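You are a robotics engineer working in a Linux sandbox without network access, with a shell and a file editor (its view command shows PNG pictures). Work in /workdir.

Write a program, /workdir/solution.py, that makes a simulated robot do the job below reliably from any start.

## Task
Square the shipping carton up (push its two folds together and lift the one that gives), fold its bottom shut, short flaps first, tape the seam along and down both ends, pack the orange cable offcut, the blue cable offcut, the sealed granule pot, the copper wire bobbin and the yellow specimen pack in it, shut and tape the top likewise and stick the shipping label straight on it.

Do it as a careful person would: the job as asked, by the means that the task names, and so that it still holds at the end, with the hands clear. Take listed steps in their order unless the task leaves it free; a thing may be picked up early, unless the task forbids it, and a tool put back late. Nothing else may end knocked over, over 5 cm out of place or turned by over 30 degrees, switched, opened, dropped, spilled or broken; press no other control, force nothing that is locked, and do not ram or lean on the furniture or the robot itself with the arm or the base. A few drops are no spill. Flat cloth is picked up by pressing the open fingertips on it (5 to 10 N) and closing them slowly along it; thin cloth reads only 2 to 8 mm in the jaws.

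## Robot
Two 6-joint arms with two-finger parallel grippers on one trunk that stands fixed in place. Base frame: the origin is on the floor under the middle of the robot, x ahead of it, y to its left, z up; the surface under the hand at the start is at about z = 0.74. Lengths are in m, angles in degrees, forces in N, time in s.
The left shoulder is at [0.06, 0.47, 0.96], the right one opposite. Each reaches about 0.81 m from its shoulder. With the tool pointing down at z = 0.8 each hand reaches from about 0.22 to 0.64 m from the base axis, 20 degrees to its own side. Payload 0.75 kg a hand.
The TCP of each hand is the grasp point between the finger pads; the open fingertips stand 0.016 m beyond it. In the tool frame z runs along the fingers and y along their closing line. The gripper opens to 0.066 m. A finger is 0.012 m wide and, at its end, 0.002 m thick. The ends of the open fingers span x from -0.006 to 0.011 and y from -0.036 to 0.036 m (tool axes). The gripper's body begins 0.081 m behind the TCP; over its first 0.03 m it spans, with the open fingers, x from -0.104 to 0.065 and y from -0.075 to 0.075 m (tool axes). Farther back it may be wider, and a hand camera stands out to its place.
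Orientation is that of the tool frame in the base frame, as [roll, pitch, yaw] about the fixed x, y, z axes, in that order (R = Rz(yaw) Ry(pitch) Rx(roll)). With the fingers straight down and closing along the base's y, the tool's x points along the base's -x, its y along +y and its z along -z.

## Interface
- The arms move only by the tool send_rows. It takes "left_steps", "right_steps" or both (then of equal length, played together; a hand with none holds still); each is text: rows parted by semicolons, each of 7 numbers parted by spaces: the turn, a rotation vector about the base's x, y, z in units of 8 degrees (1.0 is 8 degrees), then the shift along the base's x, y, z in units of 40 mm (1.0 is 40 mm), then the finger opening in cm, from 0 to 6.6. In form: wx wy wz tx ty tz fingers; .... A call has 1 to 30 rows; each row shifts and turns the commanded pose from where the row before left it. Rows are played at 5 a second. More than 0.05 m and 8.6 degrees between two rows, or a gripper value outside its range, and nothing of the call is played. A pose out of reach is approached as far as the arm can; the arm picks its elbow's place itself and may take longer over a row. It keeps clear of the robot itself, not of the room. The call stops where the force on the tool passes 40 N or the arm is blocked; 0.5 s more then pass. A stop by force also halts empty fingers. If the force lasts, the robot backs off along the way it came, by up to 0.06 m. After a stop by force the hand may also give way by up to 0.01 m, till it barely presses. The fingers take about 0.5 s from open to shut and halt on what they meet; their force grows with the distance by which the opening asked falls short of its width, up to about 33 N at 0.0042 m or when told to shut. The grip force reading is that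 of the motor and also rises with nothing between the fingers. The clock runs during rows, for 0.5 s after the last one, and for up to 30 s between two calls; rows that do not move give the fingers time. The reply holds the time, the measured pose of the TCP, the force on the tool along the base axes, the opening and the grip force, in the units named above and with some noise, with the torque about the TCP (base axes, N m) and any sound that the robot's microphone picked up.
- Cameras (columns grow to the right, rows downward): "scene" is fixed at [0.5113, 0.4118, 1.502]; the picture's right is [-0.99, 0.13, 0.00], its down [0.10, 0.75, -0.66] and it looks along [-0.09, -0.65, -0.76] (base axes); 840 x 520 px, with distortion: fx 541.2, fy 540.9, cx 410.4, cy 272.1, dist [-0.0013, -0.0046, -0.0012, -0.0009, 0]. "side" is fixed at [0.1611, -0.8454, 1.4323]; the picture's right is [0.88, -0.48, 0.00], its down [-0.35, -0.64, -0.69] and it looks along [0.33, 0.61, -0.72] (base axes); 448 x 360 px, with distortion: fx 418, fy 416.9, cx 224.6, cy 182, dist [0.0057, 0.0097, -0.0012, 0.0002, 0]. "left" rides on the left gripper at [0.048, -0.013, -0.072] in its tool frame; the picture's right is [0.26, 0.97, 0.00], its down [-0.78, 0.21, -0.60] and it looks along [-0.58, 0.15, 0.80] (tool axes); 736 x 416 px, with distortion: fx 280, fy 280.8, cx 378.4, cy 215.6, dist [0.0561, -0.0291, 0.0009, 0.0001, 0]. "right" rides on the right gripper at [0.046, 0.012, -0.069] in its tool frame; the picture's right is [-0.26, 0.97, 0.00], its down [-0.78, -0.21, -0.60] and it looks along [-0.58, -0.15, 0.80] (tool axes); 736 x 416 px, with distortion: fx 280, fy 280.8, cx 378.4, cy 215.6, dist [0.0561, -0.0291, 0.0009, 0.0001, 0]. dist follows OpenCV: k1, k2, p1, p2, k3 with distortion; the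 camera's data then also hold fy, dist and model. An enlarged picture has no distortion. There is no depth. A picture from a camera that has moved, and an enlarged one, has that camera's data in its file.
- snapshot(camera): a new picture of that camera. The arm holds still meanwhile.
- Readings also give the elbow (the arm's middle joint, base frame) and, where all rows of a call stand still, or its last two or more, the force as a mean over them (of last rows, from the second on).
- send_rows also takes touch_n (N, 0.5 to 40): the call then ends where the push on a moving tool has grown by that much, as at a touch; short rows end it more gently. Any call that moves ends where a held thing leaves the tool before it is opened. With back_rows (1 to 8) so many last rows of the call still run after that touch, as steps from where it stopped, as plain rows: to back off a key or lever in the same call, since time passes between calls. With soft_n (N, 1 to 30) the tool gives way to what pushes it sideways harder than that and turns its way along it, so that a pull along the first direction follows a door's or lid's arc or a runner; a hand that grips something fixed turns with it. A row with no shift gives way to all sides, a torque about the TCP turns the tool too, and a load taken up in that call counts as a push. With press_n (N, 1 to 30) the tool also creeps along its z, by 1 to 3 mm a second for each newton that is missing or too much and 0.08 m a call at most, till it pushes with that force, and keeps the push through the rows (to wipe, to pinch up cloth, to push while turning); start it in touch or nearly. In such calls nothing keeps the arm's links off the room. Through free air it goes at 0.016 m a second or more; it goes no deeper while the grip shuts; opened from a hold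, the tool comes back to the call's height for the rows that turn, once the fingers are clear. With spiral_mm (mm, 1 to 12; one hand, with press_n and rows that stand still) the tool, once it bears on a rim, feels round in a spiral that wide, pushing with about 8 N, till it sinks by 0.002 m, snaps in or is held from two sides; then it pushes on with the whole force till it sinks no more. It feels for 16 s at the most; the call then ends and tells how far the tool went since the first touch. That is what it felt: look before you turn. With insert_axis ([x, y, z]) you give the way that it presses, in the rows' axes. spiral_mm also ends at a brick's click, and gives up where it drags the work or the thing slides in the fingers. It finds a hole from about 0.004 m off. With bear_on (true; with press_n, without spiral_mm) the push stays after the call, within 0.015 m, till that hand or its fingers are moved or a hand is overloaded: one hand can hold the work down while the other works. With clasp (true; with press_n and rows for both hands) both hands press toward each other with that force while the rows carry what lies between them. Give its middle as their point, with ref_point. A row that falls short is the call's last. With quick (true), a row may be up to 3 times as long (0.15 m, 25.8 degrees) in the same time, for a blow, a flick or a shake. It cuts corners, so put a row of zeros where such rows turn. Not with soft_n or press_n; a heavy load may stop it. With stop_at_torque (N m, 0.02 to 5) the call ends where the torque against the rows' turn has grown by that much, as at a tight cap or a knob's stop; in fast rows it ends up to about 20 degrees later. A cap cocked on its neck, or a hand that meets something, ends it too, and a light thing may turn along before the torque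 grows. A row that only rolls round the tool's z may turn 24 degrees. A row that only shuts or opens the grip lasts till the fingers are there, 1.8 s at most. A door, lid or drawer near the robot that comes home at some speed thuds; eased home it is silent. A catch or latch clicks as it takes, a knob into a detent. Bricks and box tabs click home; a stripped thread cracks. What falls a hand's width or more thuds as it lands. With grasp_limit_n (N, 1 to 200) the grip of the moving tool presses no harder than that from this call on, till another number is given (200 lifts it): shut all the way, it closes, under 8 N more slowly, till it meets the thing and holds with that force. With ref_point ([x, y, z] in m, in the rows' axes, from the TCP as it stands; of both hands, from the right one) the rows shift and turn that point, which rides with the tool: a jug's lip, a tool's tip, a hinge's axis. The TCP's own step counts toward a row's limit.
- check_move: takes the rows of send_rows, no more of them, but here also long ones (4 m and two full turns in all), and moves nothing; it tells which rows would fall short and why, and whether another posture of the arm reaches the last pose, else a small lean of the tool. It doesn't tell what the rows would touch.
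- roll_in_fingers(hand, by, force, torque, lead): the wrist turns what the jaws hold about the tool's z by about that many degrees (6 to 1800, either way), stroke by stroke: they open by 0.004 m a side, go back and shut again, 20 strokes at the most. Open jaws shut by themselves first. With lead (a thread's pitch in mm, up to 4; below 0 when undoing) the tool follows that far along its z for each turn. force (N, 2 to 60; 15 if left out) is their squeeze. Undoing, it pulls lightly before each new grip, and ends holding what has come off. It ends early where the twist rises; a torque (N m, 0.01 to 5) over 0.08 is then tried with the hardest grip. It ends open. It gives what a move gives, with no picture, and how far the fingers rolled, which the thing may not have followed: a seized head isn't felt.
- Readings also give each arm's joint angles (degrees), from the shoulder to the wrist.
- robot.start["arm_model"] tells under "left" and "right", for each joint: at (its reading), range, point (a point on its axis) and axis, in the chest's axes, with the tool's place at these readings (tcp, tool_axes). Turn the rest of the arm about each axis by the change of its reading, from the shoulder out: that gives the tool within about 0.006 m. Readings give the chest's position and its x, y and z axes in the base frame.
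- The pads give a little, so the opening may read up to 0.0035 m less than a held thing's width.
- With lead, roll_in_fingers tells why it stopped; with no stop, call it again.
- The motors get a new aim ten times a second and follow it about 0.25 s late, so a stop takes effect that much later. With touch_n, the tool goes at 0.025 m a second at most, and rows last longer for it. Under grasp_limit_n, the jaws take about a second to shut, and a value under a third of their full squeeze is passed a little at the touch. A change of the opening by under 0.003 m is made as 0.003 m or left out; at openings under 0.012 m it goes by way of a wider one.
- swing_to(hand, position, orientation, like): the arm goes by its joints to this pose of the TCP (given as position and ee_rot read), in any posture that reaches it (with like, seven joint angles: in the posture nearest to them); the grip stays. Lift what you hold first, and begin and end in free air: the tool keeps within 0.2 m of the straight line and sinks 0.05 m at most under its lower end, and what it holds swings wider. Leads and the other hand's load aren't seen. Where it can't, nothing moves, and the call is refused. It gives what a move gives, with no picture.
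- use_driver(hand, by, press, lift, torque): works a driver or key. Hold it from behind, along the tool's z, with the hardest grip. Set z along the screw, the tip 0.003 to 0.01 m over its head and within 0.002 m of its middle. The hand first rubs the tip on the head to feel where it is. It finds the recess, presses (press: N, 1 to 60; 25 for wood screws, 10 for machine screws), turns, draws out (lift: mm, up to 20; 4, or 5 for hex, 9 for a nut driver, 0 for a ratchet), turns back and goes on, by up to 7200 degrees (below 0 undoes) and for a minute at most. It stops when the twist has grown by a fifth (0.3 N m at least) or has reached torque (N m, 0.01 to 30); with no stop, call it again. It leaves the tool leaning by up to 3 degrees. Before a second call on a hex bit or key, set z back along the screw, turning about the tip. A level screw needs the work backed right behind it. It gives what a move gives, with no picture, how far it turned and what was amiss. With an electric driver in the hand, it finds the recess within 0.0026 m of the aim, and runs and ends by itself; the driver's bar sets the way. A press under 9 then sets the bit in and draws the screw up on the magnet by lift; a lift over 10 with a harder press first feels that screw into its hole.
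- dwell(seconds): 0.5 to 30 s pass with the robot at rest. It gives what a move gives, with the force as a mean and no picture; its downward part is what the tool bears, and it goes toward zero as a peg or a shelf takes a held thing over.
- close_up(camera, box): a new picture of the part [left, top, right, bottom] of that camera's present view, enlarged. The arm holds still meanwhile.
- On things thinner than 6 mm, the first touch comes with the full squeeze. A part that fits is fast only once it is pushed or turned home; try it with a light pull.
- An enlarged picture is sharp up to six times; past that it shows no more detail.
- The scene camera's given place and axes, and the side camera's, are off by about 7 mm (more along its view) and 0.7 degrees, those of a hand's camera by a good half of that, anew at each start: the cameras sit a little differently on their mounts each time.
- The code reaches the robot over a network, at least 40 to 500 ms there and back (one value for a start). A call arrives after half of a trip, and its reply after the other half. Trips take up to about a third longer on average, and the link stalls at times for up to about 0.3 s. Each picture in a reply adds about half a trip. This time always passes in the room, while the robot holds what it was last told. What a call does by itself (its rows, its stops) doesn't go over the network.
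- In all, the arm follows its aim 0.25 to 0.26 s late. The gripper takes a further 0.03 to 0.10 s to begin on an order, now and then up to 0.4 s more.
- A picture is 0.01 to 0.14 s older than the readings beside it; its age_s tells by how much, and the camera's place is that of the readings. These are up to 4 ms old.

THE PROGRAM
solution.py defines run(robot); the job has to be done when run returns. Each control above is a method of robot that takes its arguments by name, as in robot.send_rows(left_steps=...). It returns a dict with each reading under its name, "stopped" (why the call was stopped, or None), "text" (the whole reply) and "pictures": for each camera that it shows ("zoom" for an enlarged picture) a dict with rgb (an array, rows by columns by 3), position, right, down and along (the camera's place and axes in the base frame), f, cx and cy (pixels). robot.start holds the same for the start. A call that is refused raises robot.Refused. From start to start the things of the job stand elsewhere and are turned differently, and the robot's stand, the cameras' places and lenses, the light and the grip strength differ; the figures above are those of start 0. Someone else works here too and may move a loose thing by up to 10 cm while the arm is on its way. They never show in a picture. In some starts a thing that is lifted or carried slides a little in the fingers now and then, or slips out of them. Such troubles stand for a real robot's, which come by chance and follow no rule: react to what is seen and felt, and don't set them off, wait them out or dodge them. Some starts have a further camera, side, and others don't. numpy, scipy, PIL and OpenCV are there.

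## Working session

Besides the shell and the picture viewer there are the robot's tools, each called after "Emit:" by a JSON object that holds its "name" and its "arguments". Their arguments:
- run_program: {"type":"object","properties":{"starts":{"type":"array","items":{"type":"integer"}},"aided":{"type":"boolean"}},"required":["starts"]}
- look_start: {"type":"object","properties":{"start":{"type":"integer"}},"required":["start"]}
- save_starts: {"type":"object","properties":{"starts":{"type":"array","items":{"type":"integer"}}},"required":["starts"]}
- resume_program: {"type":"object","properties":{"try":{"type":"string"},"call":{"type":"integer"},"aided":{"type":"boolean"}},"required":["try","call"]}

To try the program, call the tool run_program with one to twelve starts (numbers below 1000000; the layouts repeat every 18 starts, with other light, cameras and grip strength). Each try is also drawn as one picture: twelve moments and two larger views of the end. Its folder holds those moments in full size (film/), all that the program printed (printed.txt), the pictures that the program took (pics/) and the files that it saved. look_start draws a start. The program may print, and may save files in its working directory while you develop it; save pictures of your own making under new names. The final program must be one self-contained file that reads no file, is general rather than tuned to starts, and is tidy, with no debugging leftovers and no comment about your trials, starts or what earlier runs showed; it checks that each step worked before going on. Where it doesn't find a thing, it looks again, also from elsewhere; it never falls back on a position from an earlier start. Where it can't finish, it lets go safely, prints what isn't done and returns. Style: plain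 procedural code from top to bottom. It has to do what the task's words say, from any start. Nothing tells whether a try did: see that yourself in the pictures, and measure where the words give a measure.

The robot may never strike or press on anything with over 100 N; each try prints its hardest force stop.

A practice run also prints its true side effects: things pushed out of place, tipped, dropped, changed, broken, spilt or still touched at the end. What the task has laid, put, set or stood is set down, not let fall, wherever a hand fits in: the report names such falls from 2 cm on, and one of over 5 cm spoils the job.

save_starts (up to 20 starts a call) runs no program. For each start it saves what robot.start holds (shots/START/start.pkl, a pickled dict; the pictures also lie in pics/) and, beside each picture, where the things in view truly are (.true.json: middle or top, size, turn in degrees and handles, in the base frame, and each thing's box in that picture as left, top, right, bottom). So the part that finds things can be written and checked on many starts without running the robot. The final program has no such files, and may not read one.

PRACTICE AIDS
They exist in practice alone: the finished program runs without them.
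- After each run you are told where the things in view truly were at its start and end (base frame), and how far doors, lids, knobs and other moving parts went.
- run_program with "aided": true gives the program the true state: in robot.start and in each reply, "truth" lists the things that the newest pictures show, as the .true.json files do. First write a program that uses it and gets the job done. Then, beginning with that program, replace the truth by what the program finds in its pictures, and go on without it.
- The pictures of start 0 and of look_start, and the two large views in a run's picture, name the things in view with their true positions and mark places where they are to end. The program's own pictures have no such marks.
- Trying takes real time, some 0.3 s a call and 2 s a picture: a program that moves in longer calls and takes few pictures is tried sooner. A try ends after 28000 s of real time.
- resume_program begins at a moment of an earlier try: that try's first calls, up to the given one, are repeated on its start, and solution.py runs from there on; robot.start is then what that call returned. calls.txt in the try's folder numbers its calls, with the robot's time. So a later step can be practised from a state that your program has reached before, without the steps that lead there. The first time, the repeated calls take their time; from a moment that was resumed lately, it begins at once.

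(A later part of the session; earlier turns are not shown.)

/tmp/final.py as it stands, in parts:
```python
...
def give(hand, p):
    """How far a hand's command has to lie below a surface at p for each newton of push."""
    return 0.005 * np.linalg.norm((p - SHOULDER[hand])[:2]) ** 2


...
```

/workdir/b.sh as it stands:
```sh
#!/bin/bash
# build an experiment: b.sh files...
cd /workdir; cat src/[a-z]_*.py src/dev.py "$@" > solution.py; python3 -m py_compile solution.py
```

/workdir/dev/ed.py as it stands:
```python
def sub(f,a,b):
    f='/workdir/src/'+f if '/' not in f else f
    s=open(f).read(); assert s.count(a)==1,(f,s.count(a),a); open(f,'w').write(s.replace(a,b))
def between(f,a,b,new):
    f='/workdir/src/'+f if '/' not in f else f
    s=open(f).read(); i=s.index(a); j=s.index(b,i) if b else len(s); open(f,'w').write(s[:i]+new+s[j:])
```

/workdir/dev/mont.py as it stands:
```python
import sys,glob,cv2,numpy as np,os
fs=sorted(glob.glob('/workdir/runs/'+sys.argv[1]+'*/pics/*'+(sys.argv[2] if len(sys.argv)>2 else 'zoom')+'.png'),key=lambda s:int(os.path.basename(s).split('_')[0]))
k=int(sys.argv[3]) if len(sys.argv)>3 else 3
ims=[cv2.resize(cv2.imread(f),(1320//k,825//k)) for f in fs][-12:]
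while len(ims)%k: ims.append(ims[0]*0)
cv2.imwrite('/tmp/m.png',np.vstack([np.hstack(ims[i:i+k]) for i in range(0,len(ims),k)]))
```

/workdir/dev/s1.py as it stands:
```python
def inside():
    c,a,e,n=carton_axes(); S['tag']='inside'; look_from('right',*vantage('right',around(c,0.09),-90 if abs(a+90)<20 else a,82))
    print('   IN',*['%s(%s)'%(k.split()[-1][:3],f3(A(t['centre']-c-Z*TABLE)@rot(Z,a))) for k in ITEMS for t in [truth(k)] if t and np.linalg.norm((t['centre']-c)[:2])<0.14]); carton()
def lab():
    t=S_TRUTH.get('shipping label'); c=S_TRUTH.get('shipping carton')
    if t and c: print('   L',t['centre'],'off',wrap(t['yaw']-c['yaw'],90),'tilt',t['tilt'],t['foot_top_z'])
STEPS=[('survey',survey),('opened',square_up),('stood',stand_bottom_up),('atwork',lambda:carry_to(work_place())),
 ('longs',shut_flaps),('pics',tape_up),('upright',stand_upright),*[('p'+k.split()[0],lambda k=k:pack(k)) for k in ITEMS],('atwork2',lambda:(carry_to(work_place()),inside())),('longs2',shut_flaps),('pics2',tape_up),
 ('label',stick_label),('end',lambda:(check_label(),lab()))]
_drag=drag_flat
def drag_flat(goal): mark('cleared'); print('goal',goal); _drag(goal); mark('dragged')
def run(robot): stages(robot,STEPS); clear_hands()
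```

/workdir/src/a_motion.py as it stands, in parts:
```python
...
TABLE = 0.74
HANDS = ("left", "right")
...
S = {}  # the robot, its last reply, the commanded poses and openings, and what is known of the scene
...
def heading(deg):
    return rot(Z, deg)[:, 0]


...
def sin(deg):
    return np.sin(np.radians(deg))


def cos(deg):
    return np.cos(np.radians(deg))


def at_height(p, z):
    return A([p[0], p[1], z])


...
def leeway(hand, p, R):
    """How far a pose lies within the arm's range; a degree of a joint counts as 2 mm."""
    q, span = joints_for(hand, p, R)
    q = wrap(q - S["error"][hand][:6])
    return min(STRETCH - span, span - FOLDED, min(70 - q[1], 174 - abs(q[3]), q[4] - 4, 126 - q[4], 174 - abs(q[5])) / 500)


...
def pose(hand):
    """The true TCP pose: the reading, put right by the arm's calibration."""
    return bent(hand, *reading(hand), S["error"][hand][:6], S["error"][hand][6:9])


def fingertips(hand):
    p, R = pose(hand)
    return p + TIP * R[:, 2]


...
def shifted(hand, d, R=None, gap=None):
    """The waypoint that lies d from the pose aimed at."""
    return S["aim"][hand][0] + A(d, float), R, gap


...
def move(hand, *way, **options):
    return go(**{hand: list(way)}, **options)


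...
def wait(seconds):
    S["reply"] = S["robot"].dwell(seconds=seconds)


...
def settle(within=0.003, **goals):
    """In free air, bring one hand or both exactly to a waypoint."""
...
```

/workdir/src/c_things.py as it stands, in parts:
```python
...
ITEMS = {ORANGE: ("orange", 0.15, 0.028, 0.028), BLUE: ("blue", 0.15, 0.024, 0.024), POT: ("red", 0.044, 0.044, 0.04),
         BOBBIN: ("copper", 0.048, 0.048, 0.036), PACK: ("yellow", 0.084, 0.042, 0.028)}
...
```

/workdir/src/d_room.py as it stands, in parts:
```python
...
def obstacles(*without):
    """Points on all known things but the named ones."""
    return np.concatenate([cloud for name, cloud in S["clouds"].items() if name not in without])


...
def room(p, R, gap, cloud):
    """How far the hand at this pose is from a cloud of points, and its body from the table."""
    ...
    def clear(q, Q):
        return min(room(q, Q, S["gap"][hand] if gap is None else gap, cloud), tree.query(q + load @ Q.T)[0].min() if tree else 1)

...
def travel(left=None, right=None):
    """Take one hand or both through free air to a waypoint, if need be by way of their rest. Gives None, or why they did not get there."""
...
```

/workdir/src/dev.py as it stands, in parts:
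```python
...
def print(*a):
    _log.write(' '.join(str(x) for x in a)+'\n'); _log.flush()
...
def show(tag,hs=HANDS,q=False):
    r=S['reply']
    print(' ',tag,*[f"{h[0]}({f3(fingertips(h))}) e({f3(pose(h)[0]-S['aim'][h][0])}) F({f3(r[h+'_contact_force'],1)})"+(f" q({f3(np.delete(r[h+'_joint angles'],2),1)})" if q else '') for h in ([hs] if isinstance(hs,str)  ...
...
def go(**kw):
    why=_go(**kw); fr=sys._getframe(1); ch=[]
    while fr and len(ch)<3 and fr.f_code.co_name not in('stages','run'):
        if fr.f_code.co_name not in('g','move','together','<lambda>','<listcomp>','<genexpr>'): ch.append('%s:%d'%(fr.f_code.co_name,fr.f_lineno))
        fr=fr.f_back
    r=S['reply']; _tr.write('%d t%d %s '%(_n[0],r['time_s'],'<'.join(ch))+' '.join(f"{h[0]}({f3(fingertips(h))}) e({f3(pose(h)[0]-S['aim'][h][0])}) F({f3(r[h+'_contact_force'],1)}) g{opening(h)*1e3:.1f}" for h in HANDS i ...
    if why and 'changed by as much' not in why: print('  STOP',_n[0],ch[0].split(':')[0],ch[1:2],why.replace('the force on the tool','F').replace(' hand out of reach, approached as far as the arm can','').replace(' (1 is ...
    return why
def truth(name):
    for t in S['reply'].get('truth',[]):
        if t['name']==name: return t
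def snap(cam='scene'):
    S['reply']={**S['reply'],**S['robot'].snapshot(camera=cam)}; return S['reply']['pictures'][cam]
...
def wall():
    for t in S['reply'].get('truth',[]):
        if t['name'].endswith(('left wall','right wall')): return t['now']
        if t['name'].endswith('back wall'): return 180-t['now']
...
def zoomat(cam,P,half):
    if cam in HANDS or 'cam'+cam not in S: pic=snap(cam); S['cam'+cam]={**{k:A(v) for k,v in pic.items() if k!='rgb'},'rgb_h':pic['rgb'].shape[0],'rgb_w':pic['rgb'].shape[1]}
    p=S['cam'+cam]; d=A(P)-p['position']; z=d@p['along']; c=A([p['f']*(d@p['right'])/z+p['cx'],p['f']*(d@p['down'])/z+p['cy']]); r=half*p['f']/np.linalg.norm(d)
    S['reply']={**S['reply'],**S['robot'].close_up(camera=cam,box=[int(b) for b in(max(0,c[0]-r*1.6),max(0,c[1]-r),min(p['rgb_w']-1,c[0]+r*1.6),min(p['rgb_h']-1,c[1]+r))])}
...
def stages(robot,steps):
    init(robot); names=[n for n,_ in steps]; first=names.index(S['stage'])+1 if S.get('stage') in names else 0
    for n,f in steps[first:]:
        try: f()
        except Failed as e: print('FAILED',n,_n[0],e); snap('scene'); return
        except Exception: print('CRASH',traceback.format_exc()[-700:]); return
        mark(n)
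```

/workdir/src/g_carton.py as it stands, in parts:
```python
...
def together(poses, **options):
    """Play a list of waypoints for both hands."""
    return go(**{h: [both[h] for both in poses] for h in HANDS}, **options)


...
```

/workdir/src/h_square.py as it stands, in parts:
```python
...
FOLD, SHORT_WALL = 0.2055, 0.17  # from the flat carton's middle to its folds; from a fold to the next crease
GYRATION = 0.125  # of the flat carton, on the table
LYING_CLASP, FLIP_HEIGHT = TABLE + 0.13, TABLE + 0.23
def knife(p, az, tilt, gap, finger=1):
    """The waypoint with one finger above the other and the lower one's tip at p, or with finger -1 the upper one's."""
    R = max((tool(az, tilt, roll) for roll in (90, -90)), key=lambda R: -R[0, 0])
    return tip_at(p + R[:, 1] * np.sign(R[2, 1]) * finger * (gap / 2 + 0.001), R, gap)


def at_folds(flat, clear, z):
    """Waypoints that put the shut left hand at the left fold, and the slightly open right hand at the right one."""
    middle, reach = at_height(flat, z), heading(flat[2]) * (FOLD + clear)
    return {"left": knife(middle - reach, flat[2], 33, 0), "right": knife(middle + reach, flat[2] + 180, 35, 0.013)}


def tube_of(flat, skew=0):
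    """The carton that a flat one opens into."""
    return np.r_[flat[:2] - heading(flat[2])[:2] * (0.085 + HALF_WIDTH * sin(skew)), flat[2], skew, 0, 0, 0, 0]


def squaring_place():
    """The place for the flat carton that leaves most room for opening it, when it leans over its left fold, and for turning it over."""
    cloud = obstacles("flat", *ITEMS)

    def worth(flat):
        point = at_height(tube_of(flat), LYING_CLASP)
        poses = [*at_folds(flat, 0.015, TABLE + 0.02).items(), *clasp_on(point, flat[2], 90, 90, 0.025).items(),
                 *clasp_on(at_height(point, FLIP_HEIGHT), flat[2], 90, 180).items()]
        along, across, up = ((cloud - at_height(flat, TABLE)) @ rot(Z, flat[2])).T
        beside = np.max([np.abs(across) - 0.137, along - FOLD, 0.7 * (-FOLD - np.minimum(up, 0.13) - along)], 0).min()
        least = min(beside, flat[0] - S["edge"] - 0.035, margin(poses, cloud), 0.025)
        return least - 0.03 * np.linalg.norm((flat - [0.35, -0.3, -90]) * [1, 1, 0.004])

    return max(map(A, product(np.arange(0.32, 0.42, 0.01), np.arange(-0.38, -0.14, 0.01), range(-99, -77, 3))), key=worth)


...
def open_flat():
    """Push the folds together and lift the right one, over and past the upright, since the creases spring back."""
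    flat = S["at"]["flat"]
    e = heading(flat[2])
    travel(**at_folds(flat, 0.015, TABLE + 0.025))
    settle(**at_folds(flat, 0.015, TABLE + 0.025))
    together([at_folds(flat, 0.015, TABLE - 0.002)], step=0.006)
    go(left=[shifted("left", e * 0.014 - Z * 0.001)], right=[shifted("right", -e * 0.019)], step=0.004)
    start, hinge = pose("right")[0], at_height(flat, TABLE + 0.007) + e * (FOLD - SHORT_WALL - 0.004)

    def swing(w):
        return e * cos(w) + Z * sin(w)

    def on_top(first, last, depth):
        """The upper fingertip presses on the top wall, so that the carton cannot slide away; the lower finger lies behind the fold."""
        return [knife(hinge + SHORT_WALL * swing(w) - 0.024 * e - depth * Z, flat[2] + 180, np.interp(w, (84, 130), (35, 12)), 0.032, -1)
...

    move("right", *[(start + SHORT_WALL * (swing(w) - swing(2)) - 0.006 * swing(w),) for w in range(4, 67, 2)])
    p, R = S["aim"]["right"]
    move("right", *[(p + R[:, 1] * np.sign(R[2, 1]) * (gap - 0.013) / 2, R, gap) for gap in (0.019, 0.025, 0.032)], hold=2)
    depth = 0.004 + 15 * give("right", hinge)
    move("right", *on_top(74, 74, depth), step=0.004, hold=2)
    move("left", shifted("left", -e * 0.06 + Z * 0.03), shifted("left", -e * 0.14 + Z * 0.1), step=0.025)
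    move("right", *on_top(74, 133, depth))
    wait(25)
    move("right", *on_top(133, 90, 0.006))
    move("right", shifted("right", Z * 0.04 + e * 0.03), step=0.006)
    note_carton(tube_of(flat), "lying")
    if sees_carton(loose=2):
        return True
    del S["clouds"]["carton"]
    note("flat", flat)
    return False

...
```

```bash
cd /workdir && cp -r src /tmp/src_099 && python3 - <<'E'
exec(open('dev/ed.py').read())
sub('h_square.py','''    return {"left": knife(middle - reach, flat[2], 33, 0), "right": knife(middle + reach, flat[2] + 180, 35, 0.013)}''',
'''    return {"left": knife(middle - reach, flat[2], 43, 0), "right": knife(middle + reach, flat[2] + 180, 35, FOLD_GAP)}''')
sub('h_square.py','''GYRATION = 0.125''','''FOLD_GAP = 0.02  # between the fingers that take the raised fold
GYRATION = 0.125''')
between('h_square.py','''    go(left=[shifted("left", e * 0.014''','''    wait(25)''','''    go(left=[shifted("left", e * 0.016 - Z * 0.001)], right=[shifted("right", -e * 0.027)], step=0.004)
    start, hinge = pose("right")[0], at_height(flat, TABLE + 0.007) + e * (FOLD - SHORT_WALL - 0.004)

    def swing(w):
        return e * cos(w) + Z * sin(w)

    def on_top(first, last, press):
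        """The upper fingertip presses on the top wall, so that the carton cannot slide away; the lower finger lies behind the fold."""
        return [knife(hinge + SHORT_WALL * swing(w) - 0.024 * e - press * give("right", hinge) * Z, flat[2] + 180, np.interp(w, (84, 130), (35, 12)), 0.032, -1)
                for w in np.linspace(first, last, int(abs(last - first) / 2) + 1)]

    move("right", *[(start + SHORT_WALL * (swing(w) - swing(2)) - 0.006 * swing(w),) for w in range(4, 77, 2)])
    p, R = S["aim"]["right"]
    move("right", *[(p + R[:, 1] * np.sign(R[2, 1]) * (gap - FOLD_GAP) / 2, R, gap) for gap in (0.026, 0.032)], hold=2)
    move("right", *on_top(86, 86, 12), step=0.004, hold=2)
    move("left", shifted("left", -e * 0.06 + Z * 0.03), shifted("left", -e * 0.14 + Z * 0.1), step=0.025)
    move("right", *on_top(86, 100, 14), *on_top(102, 133, 20))
''')
sub('h_square.py','on_top(133, 90, 0.006)','on_top(133, 90, 9)')
E
sed -n '/^def open_flat/,/return False/p' src/h_square.py; cat dev/ed.py
```

```text
def open_flat():
    """Push the folds together and lift the right one, over and past the upright, since the creases spring back."""
    flat = S["at"]["flat"]
    e = heading(flat[2])
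    travel(**at_folds(flat, 0.015, TABLE + 0.025))
    settle(**at_folds(flat, 0.015, TABLE + 0.025))
    together([at_folds(flat, 0.015, TABLE - 0.002)], step=0.006)
    go(left=[shifted("left", e * 0.016 - Z * 0.001)], right=[shifted("right", -e * 0.027)], step=0.004)
    start, hinge = pose("right")[0], at_height(flat, TABLE + 0.007) + e * (FOLD - SHORT_WALL - 0.004)

    def swing(w):
        return e * cos(w) + Z * sin(w)

    def on_top(first, last, press):
        """The upper fingertip presses on the top wall, so that the carton cannot slide away; the lower finger lies behind the fold."""
        return [knife(hinge + SHORT_WALL * swing(w) - 0.024 * e - press * give("right", hinge) * Z, flat[2] + 180, np.interp(w, (84, 130), (35, 12)), 0.032, -1)
                for w in np.linspace(first, last, int(abs(last - first) / 2) + 1)]

    move("right", *[(start + SHORT_WALL * (swing(w) - swing(2)) - 0.006 * swing(w),) for w in range(4, 77, 2)])
    p, R = S["aim"]["right"]
    move("right", *[(p + R[:, 1] * np.sign(R[2, 1]) * (gap - FOLD_GAP) / 2, R, gap) for gap in (0.026, 0.032)], hold=2)
    move("right", *on_top(86, 86, 12), step=0.004, hold=2)
    move("left", shifted("left", -e * 0.06 + Z * 0.03), shifted("left", -e * 0.14 + Z * 0.1), step=0.025)
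    move("right", *on_top(86, 100, 14), *on_top(102, 133, 20))
    wait(25)
    move("right", *on_top(133, 90, 9))
    move("right", shifted("right", Z * 0.04 + e * 0.03), step=0.006)
    note_carton(tube_of(flat), "lying")
    if sees_carton(loose=2):
        return True
    del S["clouds"]["carton"]
    note("flat", flat)
    return False
def sub(f,a,b):
    f='/workdir/src/'+f if '/' not in f else f
    s=open(f).read(); assert s.count(a)==1,(f,s.count(a),a); open(f,'w').write(s.replace(a,b))
def between(f,a,b,new):
    f='/workdir/src/'+f if '/' not in f else f
    s=open(f).read(); i=s.index(a); j=s.index(b,i) if b else len(s); open(f,'w').write(s[:i]+new+s[j:])
```

```bash
cd /workdir && cat > dev/t_sq.py <<'E'
exec(open('dev/vt.py').read())
RUNS=['093_start54','099_start73','099_start74','093_start57','099_start58','099_start77','093_start60','099_start79','099_start80','093_start63','099_start64','099_start65','099_start66','099_start67','099_start86','093_start69','099_start70','093_start71']
def state(run,stage):
    for k,v in pickle.load(open(glob.glob('runs/'+run+'/state2.pkl')[0],'rb')).items():
        if v['stage']==stage: S.clear(); S.update(v); return True
def f3(v,k=1000): return ' '.join('%d'%round(x*k) for x in v)
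if __name__=='__main__':
  new=at_folds
  def old(flat, clear, z):
    middle, reach = at_height(flat, z), heading(flat[2]) * (FOLD + clear)
    return {"left": knife(middle - reach, flat[2], 33, 0), "right": knife(middle + reach, flat[2] + 180, 35, 0.013)}
  for run in RUNS:
    state(run,'survey'); out=[]
    for at_folds in (old,new):
        g=squaring_place(); cloud=obstacles('flat',*ITEMS); P=at_folds(g,0.015,TABLE+0.02); Q=at_folds(g,0.015,TABLE)
        out.append('%s %d  '%(f3(g[:2]),g[2])+' '.join('%s lee %d room %d/%d'%(h[0],leeway(h,*P[h][:2])*1e3,room(*P[h],cloud)*1e3,room(*Q[h],cloud)*1e3) for h in HANDS))
    print(run,' | '.join(out))
E
time python3 dev/t_sq.py
```

```text
093_start54 340 -300 -90  l lee 40 room 51/31 r lee 88 room 51/31 | 340 -300 -90  l lee 43 room 32/12 r lee 89 room 53/33
099_start73 350 -280 -87  l lee 47 room 48/31 r lee 85 room 22/6 | 350 -280 -90  l lee 45 room 30/12 r lee 89 room 23/8
099_start74 340 -330 -90  l lee 30 room 51/31 r lee 86 room 25/13 | 340 -330 -90  l lee 34 room 32/12 r lee 87 room 25/13
093_start57 350 -280 -87  l lee 48 room 51/31 r lee 85 room 48/31 | 350 -280 -87  l lee 37 room 32/12 r lee 86 room 48/33
099_start58 330 -200 -90  l lee 46 room 51/31 r lee 81 room 25/14 | 330 -210 -90  l lee 49 room 32/12 r lee 82 room 21/9
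099_start77 350 -150 -87  l lee 38 room 51/31 r lee 84 room 18/7 | 350 -150 -87  l lee 48 room 32/12 r lee 84 room 22/10
093_start60 350 -200 -87  l lee 39 room 51/31 r lee 88 room 19/5 | 350 -200 -87  l lee 42 room 32/12 r lee 88 room 21/8
099_start79 370 -300 -90  l lee 34 room 51/31 r lee 83 room 51/31 | 370 -300 -90  l lee 37 room 32/12 r lee 84 room 53/33
099_start80 350 -300 -87  l lee 42 room 51/31 r lee 83 room 22/5 | 350 -300 -87  l lee 38 room 32/12 r lee 84 room 22/7
093_start63 340 -370 -87  l lee 18 room 41/31 r lee 77 room 11/-5 | 340 -360 -93  l lee 21 room 19/9 r lee 86 room 13/-3
099_start64 360 -230 -87  l lee 41 room 6/-4 r lee 87 room 6/-8 | 360 -250 -84  l lee 30 room 1/-12 r lee 83 room 0/-10
099_start65 350 -330 -90  l lee 29 room 30/23 r lee 83 room 21/5 | 340 -340 -90  l lee 32 room 24/12 r lee 85 room 20/8
099_start66 330 -210 -90  l lee 49 room 20/10 r lee 81 room 13/-2 | 330 -280 -90  l lee 47 room 32/12 r lee 93 room 9/8
099_start67 330 -370 -90  l lee 16 room 19/10 r lee 82 room 12/-4 | 340 -370 -87  l lee 25 room 14/3 r lee 78 room 10/-4
099_start86 340 -300 -90  l lee 40 room 51/31 r lee 88 room 20/6 | 340 -300 -90  l lee 40 room 32/12 r lee 89 room 21/9
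093_start69 350 -300 -90  l lee 38 room 51/31 r lee 87 room 51/31 | 350 -300 -90  l lee 41 room 32/12 r lee 88 room 53/33
099_start70 340 -300 -90  l lee 40 room 51/31 r lee 88 room 51/31 | 340 -300 -90  l lee 42 room 32/12 r lee 89 room 53/33
093_start71 350 -290 -93  l lee 37 room 36/26 r lee 90 room 27/17 | 350 -290 -93  l lee 40 room 25/12 r lee 91 room 27/17
real	3m17.917s
user	3m15.787s
sys	0m0.657s
```

```bash
cd /workdir && python3 - <<'E'
exec(open('dev/ed.py').read())
between('h_square.py','def at_folds','def tube_of','''def at_folds(flat, clear, z, tilt=33):
    """Waypoints that put the shut left hand, tilted so, at the left fold, and the slightly open right hand at the right one."""
    middle, reach = at_height(flat, z), heading(flat[2]) * (FOLD + clear)
    return {"left": knife(middle - reach, flat[2], tilt, 0), "right": knife(middle + reach, flat[2] + 180, 35, FOLD_GAP)}


''')
between('h_square.py','def open_flat','''    wait(25)''','''def open_flat():
    """Push the folds together and lift the right one, over and past the upright, since the creases spring back.

    The left hand keeps the carton from sliding until the rising wall nearly meets its body: the longer, the more it has room to tilt."""
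    flat = S["at"]["flat"]
    tilt = max((43, 40, 37, 34), key=lambda tilt: min(0.006, room(*at_folds(flat, 0.015, TABLE, tilt)["left"], obstacles("flat"))))
    e, steep = heading(flat[2]), tilt + 43
    travel(**at_folds(flat, 0.015, TABLE + 0.025, tilt))
    settle(**at_folds(flat, 0.015, TABLE + 0.025, tilt))
    together([at_folds(flat, 0.015, TABLE - 0.002, tilt)], step=0.006)
    go(left=[shifted("left", e * 0.016 - Z * 0.001)], right=[shifted("right", -e * 0.027)], step=0.004)
    start, hinge = pose("right")[0], at_height(flat, TABLE + 0.007) + e * (FOLD - SHORT_WALL - 0.004)

    def swing(w):
        return e * cos(w) + Z * sin(w)

    def on_top(first, last, press):
        """The upper fingertip presses on the top wall, so that the carton cannot slide away; the lower finger lies behind the fold."""
        return [knife(hinge + SHORT_WALL * swing(w) - 0.024 * e - press * give("right", hinge) * Z, flat[2] + 180, np.interp(w, (84, 130), (35, 12)), 0.032, -1)
                for w in np.linspace(first, last, int(abs(last - first) / 2) + 1)]

    move("right", *[(start + SHORT_WALL * (swing(w) - swing(2)) - 0.006 * swing(w),) for w in range(4, steep - 8, 2)])
    p, R = S["aim"]["right"]
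    move("right", *[(p + R[:, 1] * np.sign(R[2, 1]) * (gap - FOLD_GAP) / 2, R, gap) for gap in (0.026, 0.032)], hold=2)
    move("right", *on_top(steep, steep, 12), step=0.004, hold=2)
    move("left", shifted("left", -e * 0.06 + Z * 0.03), shifted("left", -e * 0.14 + Z * 0.1), step=0.025)
    move("right", *on_top(steep, 100, 15), *on_top(102, 133, 20))
''')
sub('dev.py',"ch[0].split(':')[0],ch[1:2]","ch[:2]")
E
cat > dev/s2.py <<'E'
_mv=move
def move(hand,*way,**o):
    r=_mv(hand,*way,**o)
    if sys._getframe(1).f_code.co_name=='open_flat':
        if ZOOM: zoomat('right',fingertips('right'),0.04)
        else: snap('scene')
        show('o'); t=truth('shipping carton'); print('      wall',wall(),t and t['centre'])
    return r
ZOOM=False
STEPS=STEPS[:2]
def run(robot): stages(robot,STEPS)
E
echo "ZOOM=True
def run(robot): init(robot); print(open_flat())" > dev/e50.py; ./b.sh dev/s1.py dev/s2.py dev/e50.py
```

```text
(no output)
```

Emit:
{"name": "resume_program", "arguments": {"try": "099_start64", "call": 61, "aided": true}}

```text
start 64: the program ran to its end; ended at 205 s after 36 calls; force stops 0; side effects: none; picture: runs/102_start64/film.png
truly, at the start (base frame, m): orange cable offcut middle [0.301, 0.115, 0.754], turned -6.0 degrees; shipping carton inside top [0.237, -0.125, 0.828], turned -70.0 degrees; blue cable offcut middle [0.282, 0.196, 0.752], turned -2.0 degrees; sealed granule pot middle [0.409, 0.287, 0.76], turned -14.0 degrees; copper wire bobbin middle [0.368, 0.366, 0.758], turned 136.0 degrees; yellow specimen pack middle [0.59, 0.231, 0.754], turned 167.0 degrees; shipping label middle [0.436, 0.139, 0.815], turned -85.0 degrees; label feeder middle [0.462, 0.142, 0.777], turned -85.0 degrees; shipping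 carton left wall middle [0.267, -0.077, 0.749], turned to 2.0 degrees (shut 90.0, open 0.0); shipping carton left top flap middle [0.351, -0.046, 0.749], turned to 0.0 degrees (shut 90.0, open 0.0); shipping carton front top flap middle [0.367, -0.078, 0.742], turned to 0.0 degrees (shut 90.0, open 0.0); shipping carton left bottom flap middle [0.183, -0.108, 0.749], turned to 0.0 degrees (shut 90.0, open 0.0); shipping carton front bottom flap middle [0.191, -0.142, 0.742], turned to 0.0 degrees (shut 90.0, open 0.0); shipping carton back wall middle [0.337, -0.269, 0.752], turned to 178.0 degrees (shut 90.0, open 0.0); shipping carton back top flap middle [0.426, -0.237, 0.752], turned to 0.0 degrees (shut 90.0, open 0.0); shipping carton back bottom flap middle [0.249, -0.302, 0.752], turned to 0.0 degrees (shut 90.0, open 0.0)
truly, at the end (base frame, m): orange cable offcut middle [0.31, 0.317, 0.754], turned -66.0 degrees; shipping carton inside top [0.304, -0.05, 0.828], turned -87.0 degrees; blue cable offcut middle [0.282, 0.196, 0.752], turned -2.0 degrees; sealed granule pot middle [0.409, 0.287, 0.76], turned -14.0 degrees; copper wire bobbin middle [0.368, 0.366, 0.758], turned 136.0 degrees; yellow specimen pack middle [0.59, 0.231, 0.754], turned 167.0 degrees; shipping label middle [0.436, 0.139, 0.815], turned -85.0 degrees; shipping carton left top flap middle [0.436, -0.002, 0.775], turned to 0.3 degrees (shut 90.0, open 0.0); shipping carton left wall middle [0.346, -0.006, 0.775], turned to 20.1 degrees (shut 90.0, open 0.0); label feeder middle [0.462, 0.142, 0.777], turned -85.0 degrees; shipping carton front top flap middle [0.442, -0.042, 0.742], turned to -0.0 degrees (shut 90.0, open 0.0); shipping carton left bottom flap middle [0.256,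 -0.011, 0.775], turned to 0.0 degrees (shut 90.0, open 0.0); shipping carton front bottom flap middle [0.255, -0.052, 0.742], turned to 0.1 degrees (shut 90.0, open 0.0); shipping carton back top flap middle [0.451, -0.201, 0.804], turned to 0.4 degrees (shut 90.0, open 0.0); shipping carton back wall middle [0.357, -0.206, 0.804], turned to 159.9 degrees (shut 90.0, open 0.0); shipping carton back bottom flap middle [0.263, -0.212, 0.804], turned to 0.0 degrees (shut 90.0, open 0.0)
truly, parts that move: shipping carton left wall turns from 90 (shut) to 0 (open) degrees: 2 at the start, 2 to 77.2 on the way, 20.1 at the end; shipping carton left top flap turns from 90 (shut) to 0 (open) degrees: 0 at the start, 0 to 0.3 on the way, 0.3 at the end; shipping carton front top flap turns from 90 (shut) to 0 (open) degrees: 0 at the start, 0 to 0 on the way, -0 at the end; shipping carton left bottom flap turns from 90 (shut) to 0 (open) degrees: 0 at the start, 0 to 0 on the way, 0 at the end; shipping carton front bottom flap turns from 90 (shut) to 0 (open) degrees: 0 at the start, 0 to 0.1 on the way, 0.1 at the end; shipping carton back wall turns from 90 (shut) to 0 (open) degrees: 178 at the start, 102.9 to 178 on the way, 159.9 at the end; shipping carton back top flap turns from 90 (shut) to 0 (open) degrees: 0 at the start, 0 to 0.4 on the way, 0.4 at the end; shipping carton back bottom flap turns from 90 (shut) to 0 (open) degrees: 0 at the start, 0 to 0 on the way, 0 at the end
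```

```bash
cd /workdir && cat runs/102_start64/log.txt; grep open_flat runs/102_start64/trace.txt | head -8; python3 dev/mont.py 102
```

```text
resumed 099_start64 0.0005 dragged
  o l(351 -28 741) e(3 2 4) F(-7 20 16) r(376 -324 896) e(6 -5 2) F(0 -9 3)
      wall 67.3 [0.362, -0.15, 0.742]
  o l(351 -29 741) e(3 2 4) F(-6 15 13) r(373 -317 897) e(4 -4 -1) F(1 -3 -4)
      wall 68.5 [0.361, -0.15, 0.742]
  o l(352 -29 741) e(3 2 4) F(-6 17 14) r(371 -296 904) e(8 -3 9) F(5 -6 14)
      wall 77.2 [0.361, -0.151, 0.742]
  o l(339 106 838) e(-1 -3 1) F(6 -6 -5) r(367 -293 901) e(3 0 6) F(2 -2 2)
      wall 46.2 [0.352, -0.084, 0.754]
  o l(339 108 839) e(-2 -2 2) F(4 -5 -4) r(357 -145 850) e(3 -2 -5) F(-7 -7 0)
      wall 20.099999999999994 [0.348, -0.047, 0.742]
  o l(339 108 842) e(-2 -1 5) F(2 -2 -2) r(362 -257 898) e(1 -1 -4) F(8 4 -3)
      wall 20.099999999999994 [0.348, -0.047, 0.742]
  o l(339 108 843) e(-2 -1 5) F(2 -1 -3) r(365 -287 938) e(2 -1 -4) F(0 1 -7)
      wall 20.1 [0.348, -0.047, 0.742]
  NOT SEEN 36 lying
False
1 t129 travel:755<open_flat:1270 l(343 -8 762) e(-5 7 -4) F(0 2 5) g0.0 r(367 -445 774) e(-5 0 3) F(-5 2 4) g20.0
2 t130 settle:258<open_flat:1271 l(348 -12 764) e(1 2 -1) F(-6 7 3) g0.0 r(370 -445 771) e(-2 0 0) F(-7 1 3) g20.0
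3 t132 open_flat:1272 l(347 -17 741) e(-1 -2 3) F(-3 6 6) g0.0 r(373 -443 747) e(1 2 3) F(-7 1 12) g19.5
4 t134 open_flat:1273 l(350 -28 741) e(2 3 4) F(-10 23 16) g0.0 r(376 -427 748) e(5 -8 4) F(5 -17 6) g20.5
6 t142 open_flat:1284 r(376 -324 896) e(6 -5 2) F(0 -9 3) g28.5
9 t144 open_flat:1286 r(373 -317 897) e(4 -4 -1) F(1 -3 -4) g34.5
12 t146 open_flat:1287 r(371 -296 904) e(8 -3 9) F(5 -6 14) g34.5
15 t149 open_flat:1288 l(339 106 838) e(-1 -3 1) F(6 -6 -5) g0.0
```

View /tmp/m.png

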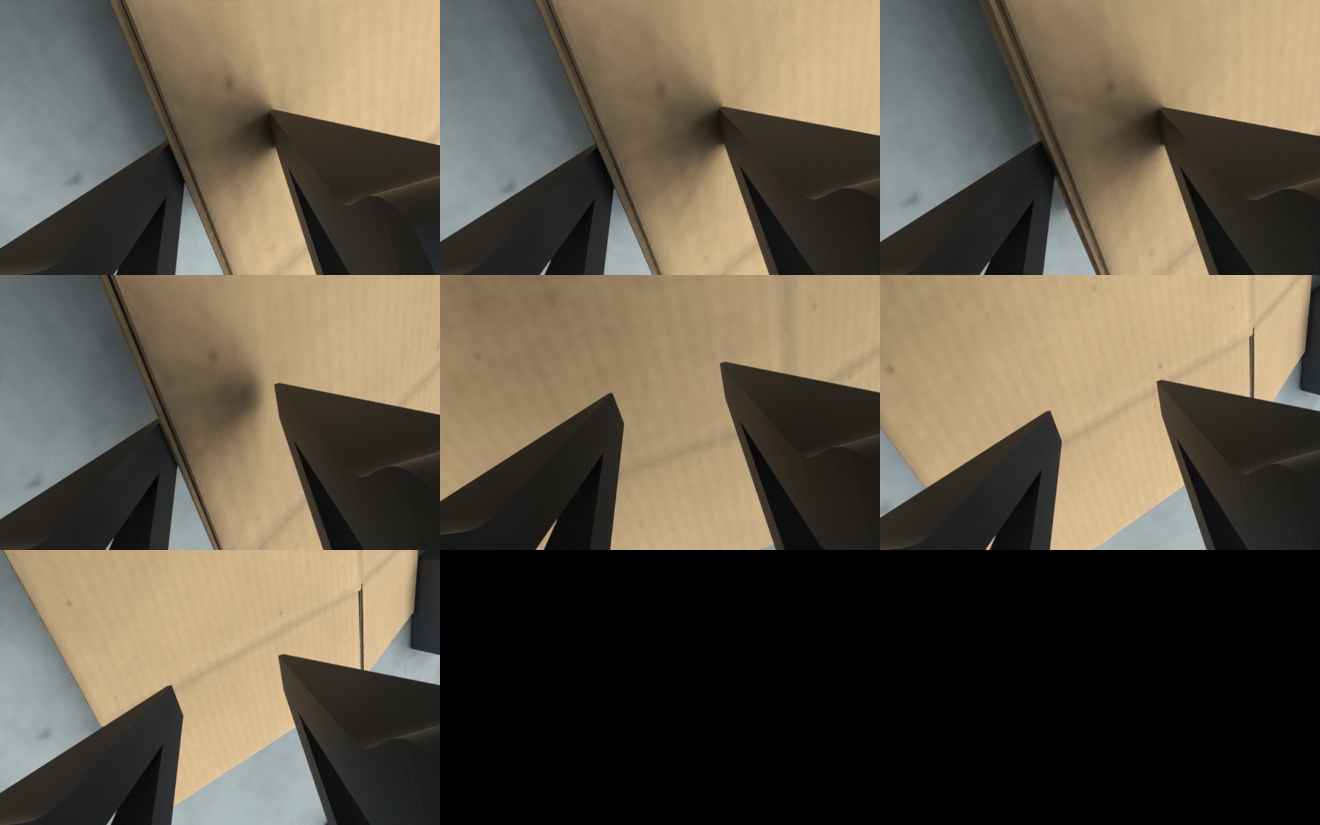

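```bash
cd /workdir && python3 - <<'E'
exec(open('dev/ed.py').read())
between('h_square.py','def at_folds','def squaring_place','''def at_folds(flat, clear, z):
    """Waypoints that put the shut left hand at the left fold, and the slightly open right hand at the right one."""
    middle, reach = at_height(flat, z), heading(flat[2]) * (FOLD + clear)
    return {"left": knife(middle - reach, flat[2], 33, 0), "right": knife(middle + reach, flat[2] + 180, 35, 0.02)}


def tube_of(flat):
    """The carton that a flat one opens into."""
    return np.r_[flat[:2] - heading(flat[2])[:2] * (SHORT_WALL / 2 - LAST_PUSH), flat[2], np.zeros(5)]


''')
sub('h_square.py','FOLD_GAP = 0.02  # between the fingers that take the raised fold\n','LAST_PUSH = 0.05  # how far the left hand pushes its fold on, to bring the walls upright\n')
sub('h_square.py','-FOLD - np.minimum(up, 0.13) - along','-FOLD - np.clip(up - LAST_PUSH, 0, 0.08) - along')
between('h_square.py','def open_flat','''    wait(25)''','''def open_flat():
    """Push the folds together and lift the right one, over and past the upright, since the creases spring back."""
    flat = S["at"]["flat"]
    e = heading(flat[2])
    travel(**at_folds(flat, 0.015, TABLE + 0.025))
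    settle(**at_folds(flat, 0.015, TABLE + 0.025))
    together([at_folds(flat, 0.015, TABLE - 0.002)], step=0.006)
    go(left=[shifted("left", e * 0.016 - Z * 0.001)], right=[shifted("right", -e * 0.027)], step=0.004)
    (start, R), hinge = pose("right"), at_height(flat, TABLE + 0.007) + e * (FOLD - SHORT_WALL - 0.004 + LAST_PUSH)

    def swing(w):
        return e * cos(w) + Z * sin(w)

    def lifting(w):
        """The fingers open as the fold does."""
        gap = np.interp(w, (20, 60), (0.02, 0.032))
        return start + SHORT_WALL * (swing(w) - swing(2)) - 0.004 * swing(w) + R[:, 1] * np.sign(R[2, 1]) * (gap - 0.02) / 2, None, gap

    def on_top(first, last, press):
        """The upper fingertip presses on the top wall, so that the carton cannot slide away; the lower finger lies behind the fold."""
        return [knife(hinge + SHORT_WALL * swing(w) - 0.024 * e - press * give("right", hinge) * Z, flat[2] + 180, np.interp(w, (90, 130), (35, 12)), 0.032, -1)
                for w in np.linspace(first, last, int(abs(last - first) / 2) + 1)]

    move("right", *map(lifting, range(4, 73, 2)))
    go(left=[knife(at_height(flat, TABLE + 0.005) + e * (LAST_PUSH + 0.002 - FOLD), flat[2], 45, 0)], right=on_top(90, 90, 4), step=0.004, turn=1)
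    move("right", *on_top(90, 90, 19), step=0.004, hold=2)
    move("left", shifted("left", -e * 0.06 + Z * 0.04), shifted("left", -e * 0.15 + Z * 0.12), step=0.025)
    move("right", *on_top(90, 133, 20))
''')
E
grep -n "tube_of" src/*.py; sed -i 's/def move(hand,\*way,\*\*o):/_g2=go\ndef go(**o):/; s/r=_mv(hand,\*way,\*\*o)/r=_g2(**o)/; s/if sys._getframe(1).f_code.co_name==.open_flat.:/if "open_flat" in (sys._getframe(1).f_code.co_name,sys._getframe(2).f_code.co_name) and sys._getframe(1).f_code.co_name not in("travel","settle"):/' dev/s2.py; cat dev/s2.py; ./b.sh dev/s1.py dev/s2.py dev/e50.py
```

```text
src/h_square.py:23:def tube_of(flat):
src/h_square.py:33:        point = at_height(tube_of(flat), LYING_CLASP)
src/h_square.py:108:    note_carton(tube_of(flat), "lying")
_mv=move
_g2=go
def go(**o):
    r=_g2(**o)
    if "open_flat" in (sys._getframe(1).f_code.co_name,sys._getframe(2).f_code.co_name) and sys._getframe(1).f_code.co_name not in("travel","settle"):
        if ZOOM: zoomat('right',fingertips('right'),0.04)
        else: snap('scene')
        show('o'); t=truth('shipping carton'); print('      wall',wall(),t and t['centre'])
    return r
ZOOM=False
STEPS=STEPS[:2]
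def run(robot): stages(robot,STEPS)
```

Emit:
{"name": "resume_program", "arguments": {"try": "099_start64", "call": 61, "aided": true}}

```text
start 64: the program ran to its end; ended at 201 s after 41 calls; force stops 3, the hardest at 48 N; side effects: none; picture: runs/103_start64/film.png
truly, at the start (base frame, m): orange cable offcut middle [0.301, 0.115, 0.754], turned -6.0 degrees; shipping carton inside top [0.237, -0.125, 0.828], turned -70.0 degrees; blue cable offcut middle [0.282, 0.196, 0.752], turned -2.0 degrees; sealed granule pot middle [0.409, 0.287, 0.76], turned -14.0 degrees; copper wire bobbin middle [0.368, 0.366, 0.758], turned 136.0 degrees; yellow specimen pack middle [0.59, 0.231, 0.754], turned 167.0 degrees; shipping label middle [0.436, 0.139, 0.815], turned -85.0 degrees; label feeder middle [0.462, 0.142, 0.777], turned -85.0 degrees; shipping carton left wall middle [0.267, -0.077, 0.749], turned to 2.0 degrees (shut 90.0, open 0.0); shipping carton left top flap middle [0.351, -0.046, 0.749], turned to 0.0 degrees (shut 90.0, open 0.0); shipping carton front top flap middle [0.367, -0.078, 0.742], turned to 0.0 degrees (shut 90.0, open 0.0); shipping carton left bottom flap middle [0.183, -0.108, 0.749], turned to 0.0 degrees (shut 90.0, open 0.0); shipping carton front bottom flap middle [0.191, -0.142, 0.742], turned to 0.0 degrees (shut 90.0, open 0.0); shipping carton back wall middle [0.337, -0.269, 0.752], turned to 178.0 degrees (shut 90.0, open 0.0); shipping carton back top flap middle [0.426, -0.237, 0.752], turned to 0.0 degrees (shut 90.0, open 0.0); shipping carton back bottom flap middle [0.249, -0.302, 0.752], turned to 0.0 degrees (shut 90.0, open 0.0)
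truly, at the end (base frame, m): orange cable offcut middle [0.31, 0.317, 0.754], turned -66.0 degrees; shipping carton inside top [0.324, -0.04, 0.829], turned -87.0 degrees; blue cable offcut middle [0.282, 0.196, 0.752], turned -2.0 degrees; sealed granule pot middle [0.409, 0.287, 0.76], turned -14.0 degrees; copper wire bobbin middle [0.368, 0.366, 0.758], turned 136.0 degrees; yellow specimen pack middle [0.59, 0.231, 0.754], turned 167.0 degrees; shipping label middle [0.439, 0.153, 0.815], turned -89.0 degrees; shipping carton left top flap middle [0.457, 0.001, 0.748], turned to 0.4 degrees (shut 90.0, open 0.0); label feeder middle [0.465, 0.153, 0.777], turned -89.0 degrees; shipping carton left wall middle [0.367, -0.003, 0.749], turned to 2.0 degrees (shut 90.0, open 0.0); shipping carton front top flap middle [0.463, -0.034, 0.742], turned to -0.1 degrees (shut 90.0, open 0.0); shipping carton left bottom flap middle [0.277, -0.007, 0.748], turned to 0.4 degrees (shut 90.0, open 0.0); shipping carton front bottom flap middle [0.275, -0.043, 0.742], turned to -0.0 degrees (shut 90.0, open 0.0); shipping carton back top flap middle [0.47, -0.204, 0.751], turned to 0.4 degrees (shut 90.0, open 0.0); shipping carton back wall middle [0.376, -0.208, 0.752], turned to 178.0 degrees (shut 90.0, open 0.0); shipping carton right bottom flap middle [0.288, -0.247, 0.745], turned to -0.1 degrees (shut 90.0, open 0.0)
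truly, parts that move: shipping carton left wall turns from 90 (shut) to 0 (open) degrees: 2 at the start, 2 to 2 on the way, 2 at the end; shipping carton left top flap turns from 90 (shut) to 0 (open) degrees: 0 at the start, 0 to 0.4 on the way, 0.4 at the end; shipping carton front top flap turns from 90 (shut) to 0 (open) degrees: 0 at the start, -0.1 to 0 on the way, -0.1 at the end; shipping carton left bottom flap turns from 90 (shut) to 0 (open) degrees: 0 at the start, 0 to 0.4 on the way, 0.4 at the end; shipping carton front bottom flap turns from 90 (shut) to 0 (open) degrees: 0 at the start, 0 to 0 on the way, -0 at the end; shipping carton back wall turns from 90 (shut) to 0 (open) degrees: 178 at the start, 178 to 178 on the way, 178 at the end; shipping carton back top flap turns from 90 (shut) to 0 (open) degrees: 0 at the start, 0 to 0.4 on the way, 0.4 at the end; shipping carton back bottom flap turns from 90 (shut) to 0 (open) degrees: 0 at the start, 0 to 0.4 on the way, 0.4 at the end
```

```bash
cd /workdir && cat runs/103_start64/log.txt; cut -c1-200 runs/103_start64/trace.txt | head -12; python3 dev/mont.py 103
```

```text
resumed 099_start64 0.0005 dragged
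  o l(347 -18 743) e(-1 -4 4) F(0 1 3) r(372 -442 748) e(0 3 4) F(-8 1 11)
      wall 2.0 [0.358, -0.15, 0.742]
  o l(349 -27 741) e(1 4 4) F(-10 21 14) r(374 -426 748) e(4 -8 4) F(7 -13 3)
      wall 2.0 [0.359, -0.147, 0.742]
  o l(350 -29 741) e(2 2 4) F(-6 15 12) r(377 -312 912) e(10 -10 9) F(0 -18 10)
      wall 2.0 [0.36, -0.132, 0.805]
  STOP 14 ['go:1994', 'open_flat:1287'] stopped in row 4 (left hand): F passed its limit at 48 N (the readings are from after the 
  o l(350 -29 741) e(0 0 0) F(-3 4 3) r(377 -312 913) e(0 0 0) F(1 -2 2)
      wall 2.0 [0.36, -0.132, 0.805]
  o l(350 -28 741) e(0 0 0) F(-2 6 4) r(375 -314 908) e(11 -9 12) F(4 -21 22)
      wall 2.0 [0.36, -0.133, 0.803]
  o l(343 118 861) e(1 -3 0) F(6 -6 -4) r(370 -303 903) e(5 1 7) F(3 -3 9)
      wall 2.0 [0.352, -0.12, 0.802]
  STOP 23 ['go:1994', 'open_flat:1290'] stopped in row 18 (right hand): F passed its limit at 40 N (the readings are from after th
  o l(342 120 861) e(0 -1 0) F(-1 1 0) r(376 -221 907) e(0 0 0) F(2 -4 10)
      wall 2.0 [0.361, -0.028, 0.803]
  STOP 27 ['go:1994', 'open_flat:1292'] stopped in row 3 (right hand): F passed its limit at 46 N (the readings are from after the
  o l(342 119 861) e(0 -2 0) F(0 0 0) r(379 -211 911) e(0 0 0) F(7 5 3)
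      wall 2.0 [0.366, -0.018, 0.806]
  o l(342 119 861) e(0 -2 0) F(1 1 0) r(380 -240 958) e(-1 0 7) F(-1 4 -1)
      wall 2.0 [0.37, -0.066, 0.819]
  NOT SEEN 41 lying
False
1 t130 go:1994<travel:755<open_flat:1267 l(342 -7 762) e(-5 7 -4) F(1 0 4) g0.0 r(367 -445 774) e(-5 0 3) F(-5 2 4) g20.0
2 t131 go:1994<settle:258<open_flat:1268 l(346 -13 763) e(-1 2 -3) F(-6 7 3) g0.0 r(371 -445 771) e(-1 0 -1) F(-7 1 3) g20.0
3 t131 go:1994<settle:258<open_flat:1268 l(350 -14 765) e(2 0 -1) F(-2 3 0) g0.0
4 t133 go:1994<open_flat:1269 l(347 -18 743) e(-1 -4 4) F(0 1 3) g0.0 r(372 -442 748) e(0 3 4) F(-8 1 11) g19.8
7 t136 go:1994<open_flat:1270 l(349 -27 741) e(1 4 4) F(-10 21 14) g0.0 r(374 -426 748) e(4 -8 4) F(7 -13 3) g20.5
11 t145 go:1994<open_flat:1286 r(377 -312 912) e(10 -10 9) F(0 -18 10) g34.0
14 t147 go:1994<open_flat:1287 l(350 -29 741) e(0 0 0) F(-3 4 3) g0.0 r(377 -312 913) e(0 0 0) F(1 -2 2) g33.5 STOP stopped in row 4 (left hand): the force on the tool passed its limit a
17 t150 go:1994<open_flat:1288 r(375 -314 908) e(11 -9 12) F(4 -21 22) g35.0
20 t153 go:1994<open_flat:1289 l(343 118 861) e(1 -3 0) F(6 -6 -4) g0.0
23 t157 go:1994<open_flat:1290 r(376 -221 907) e(0 0 0) F(2 -4 10) g55.8 STOP stopped in row 18 (right hand): the force on the tool passed its limit
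27 t185 go:1994<open_flat:1292 r(379 -211 911) e(0 0 0) F(7 5 3) g56.0 STOP stopped in row 3 (right hand): the force on the tool passed its limit 
30 t188 go:1994<open_flat:1293 r(380 -240 958) e(-1 0 7) F(-1 4 -1) g37.7
```

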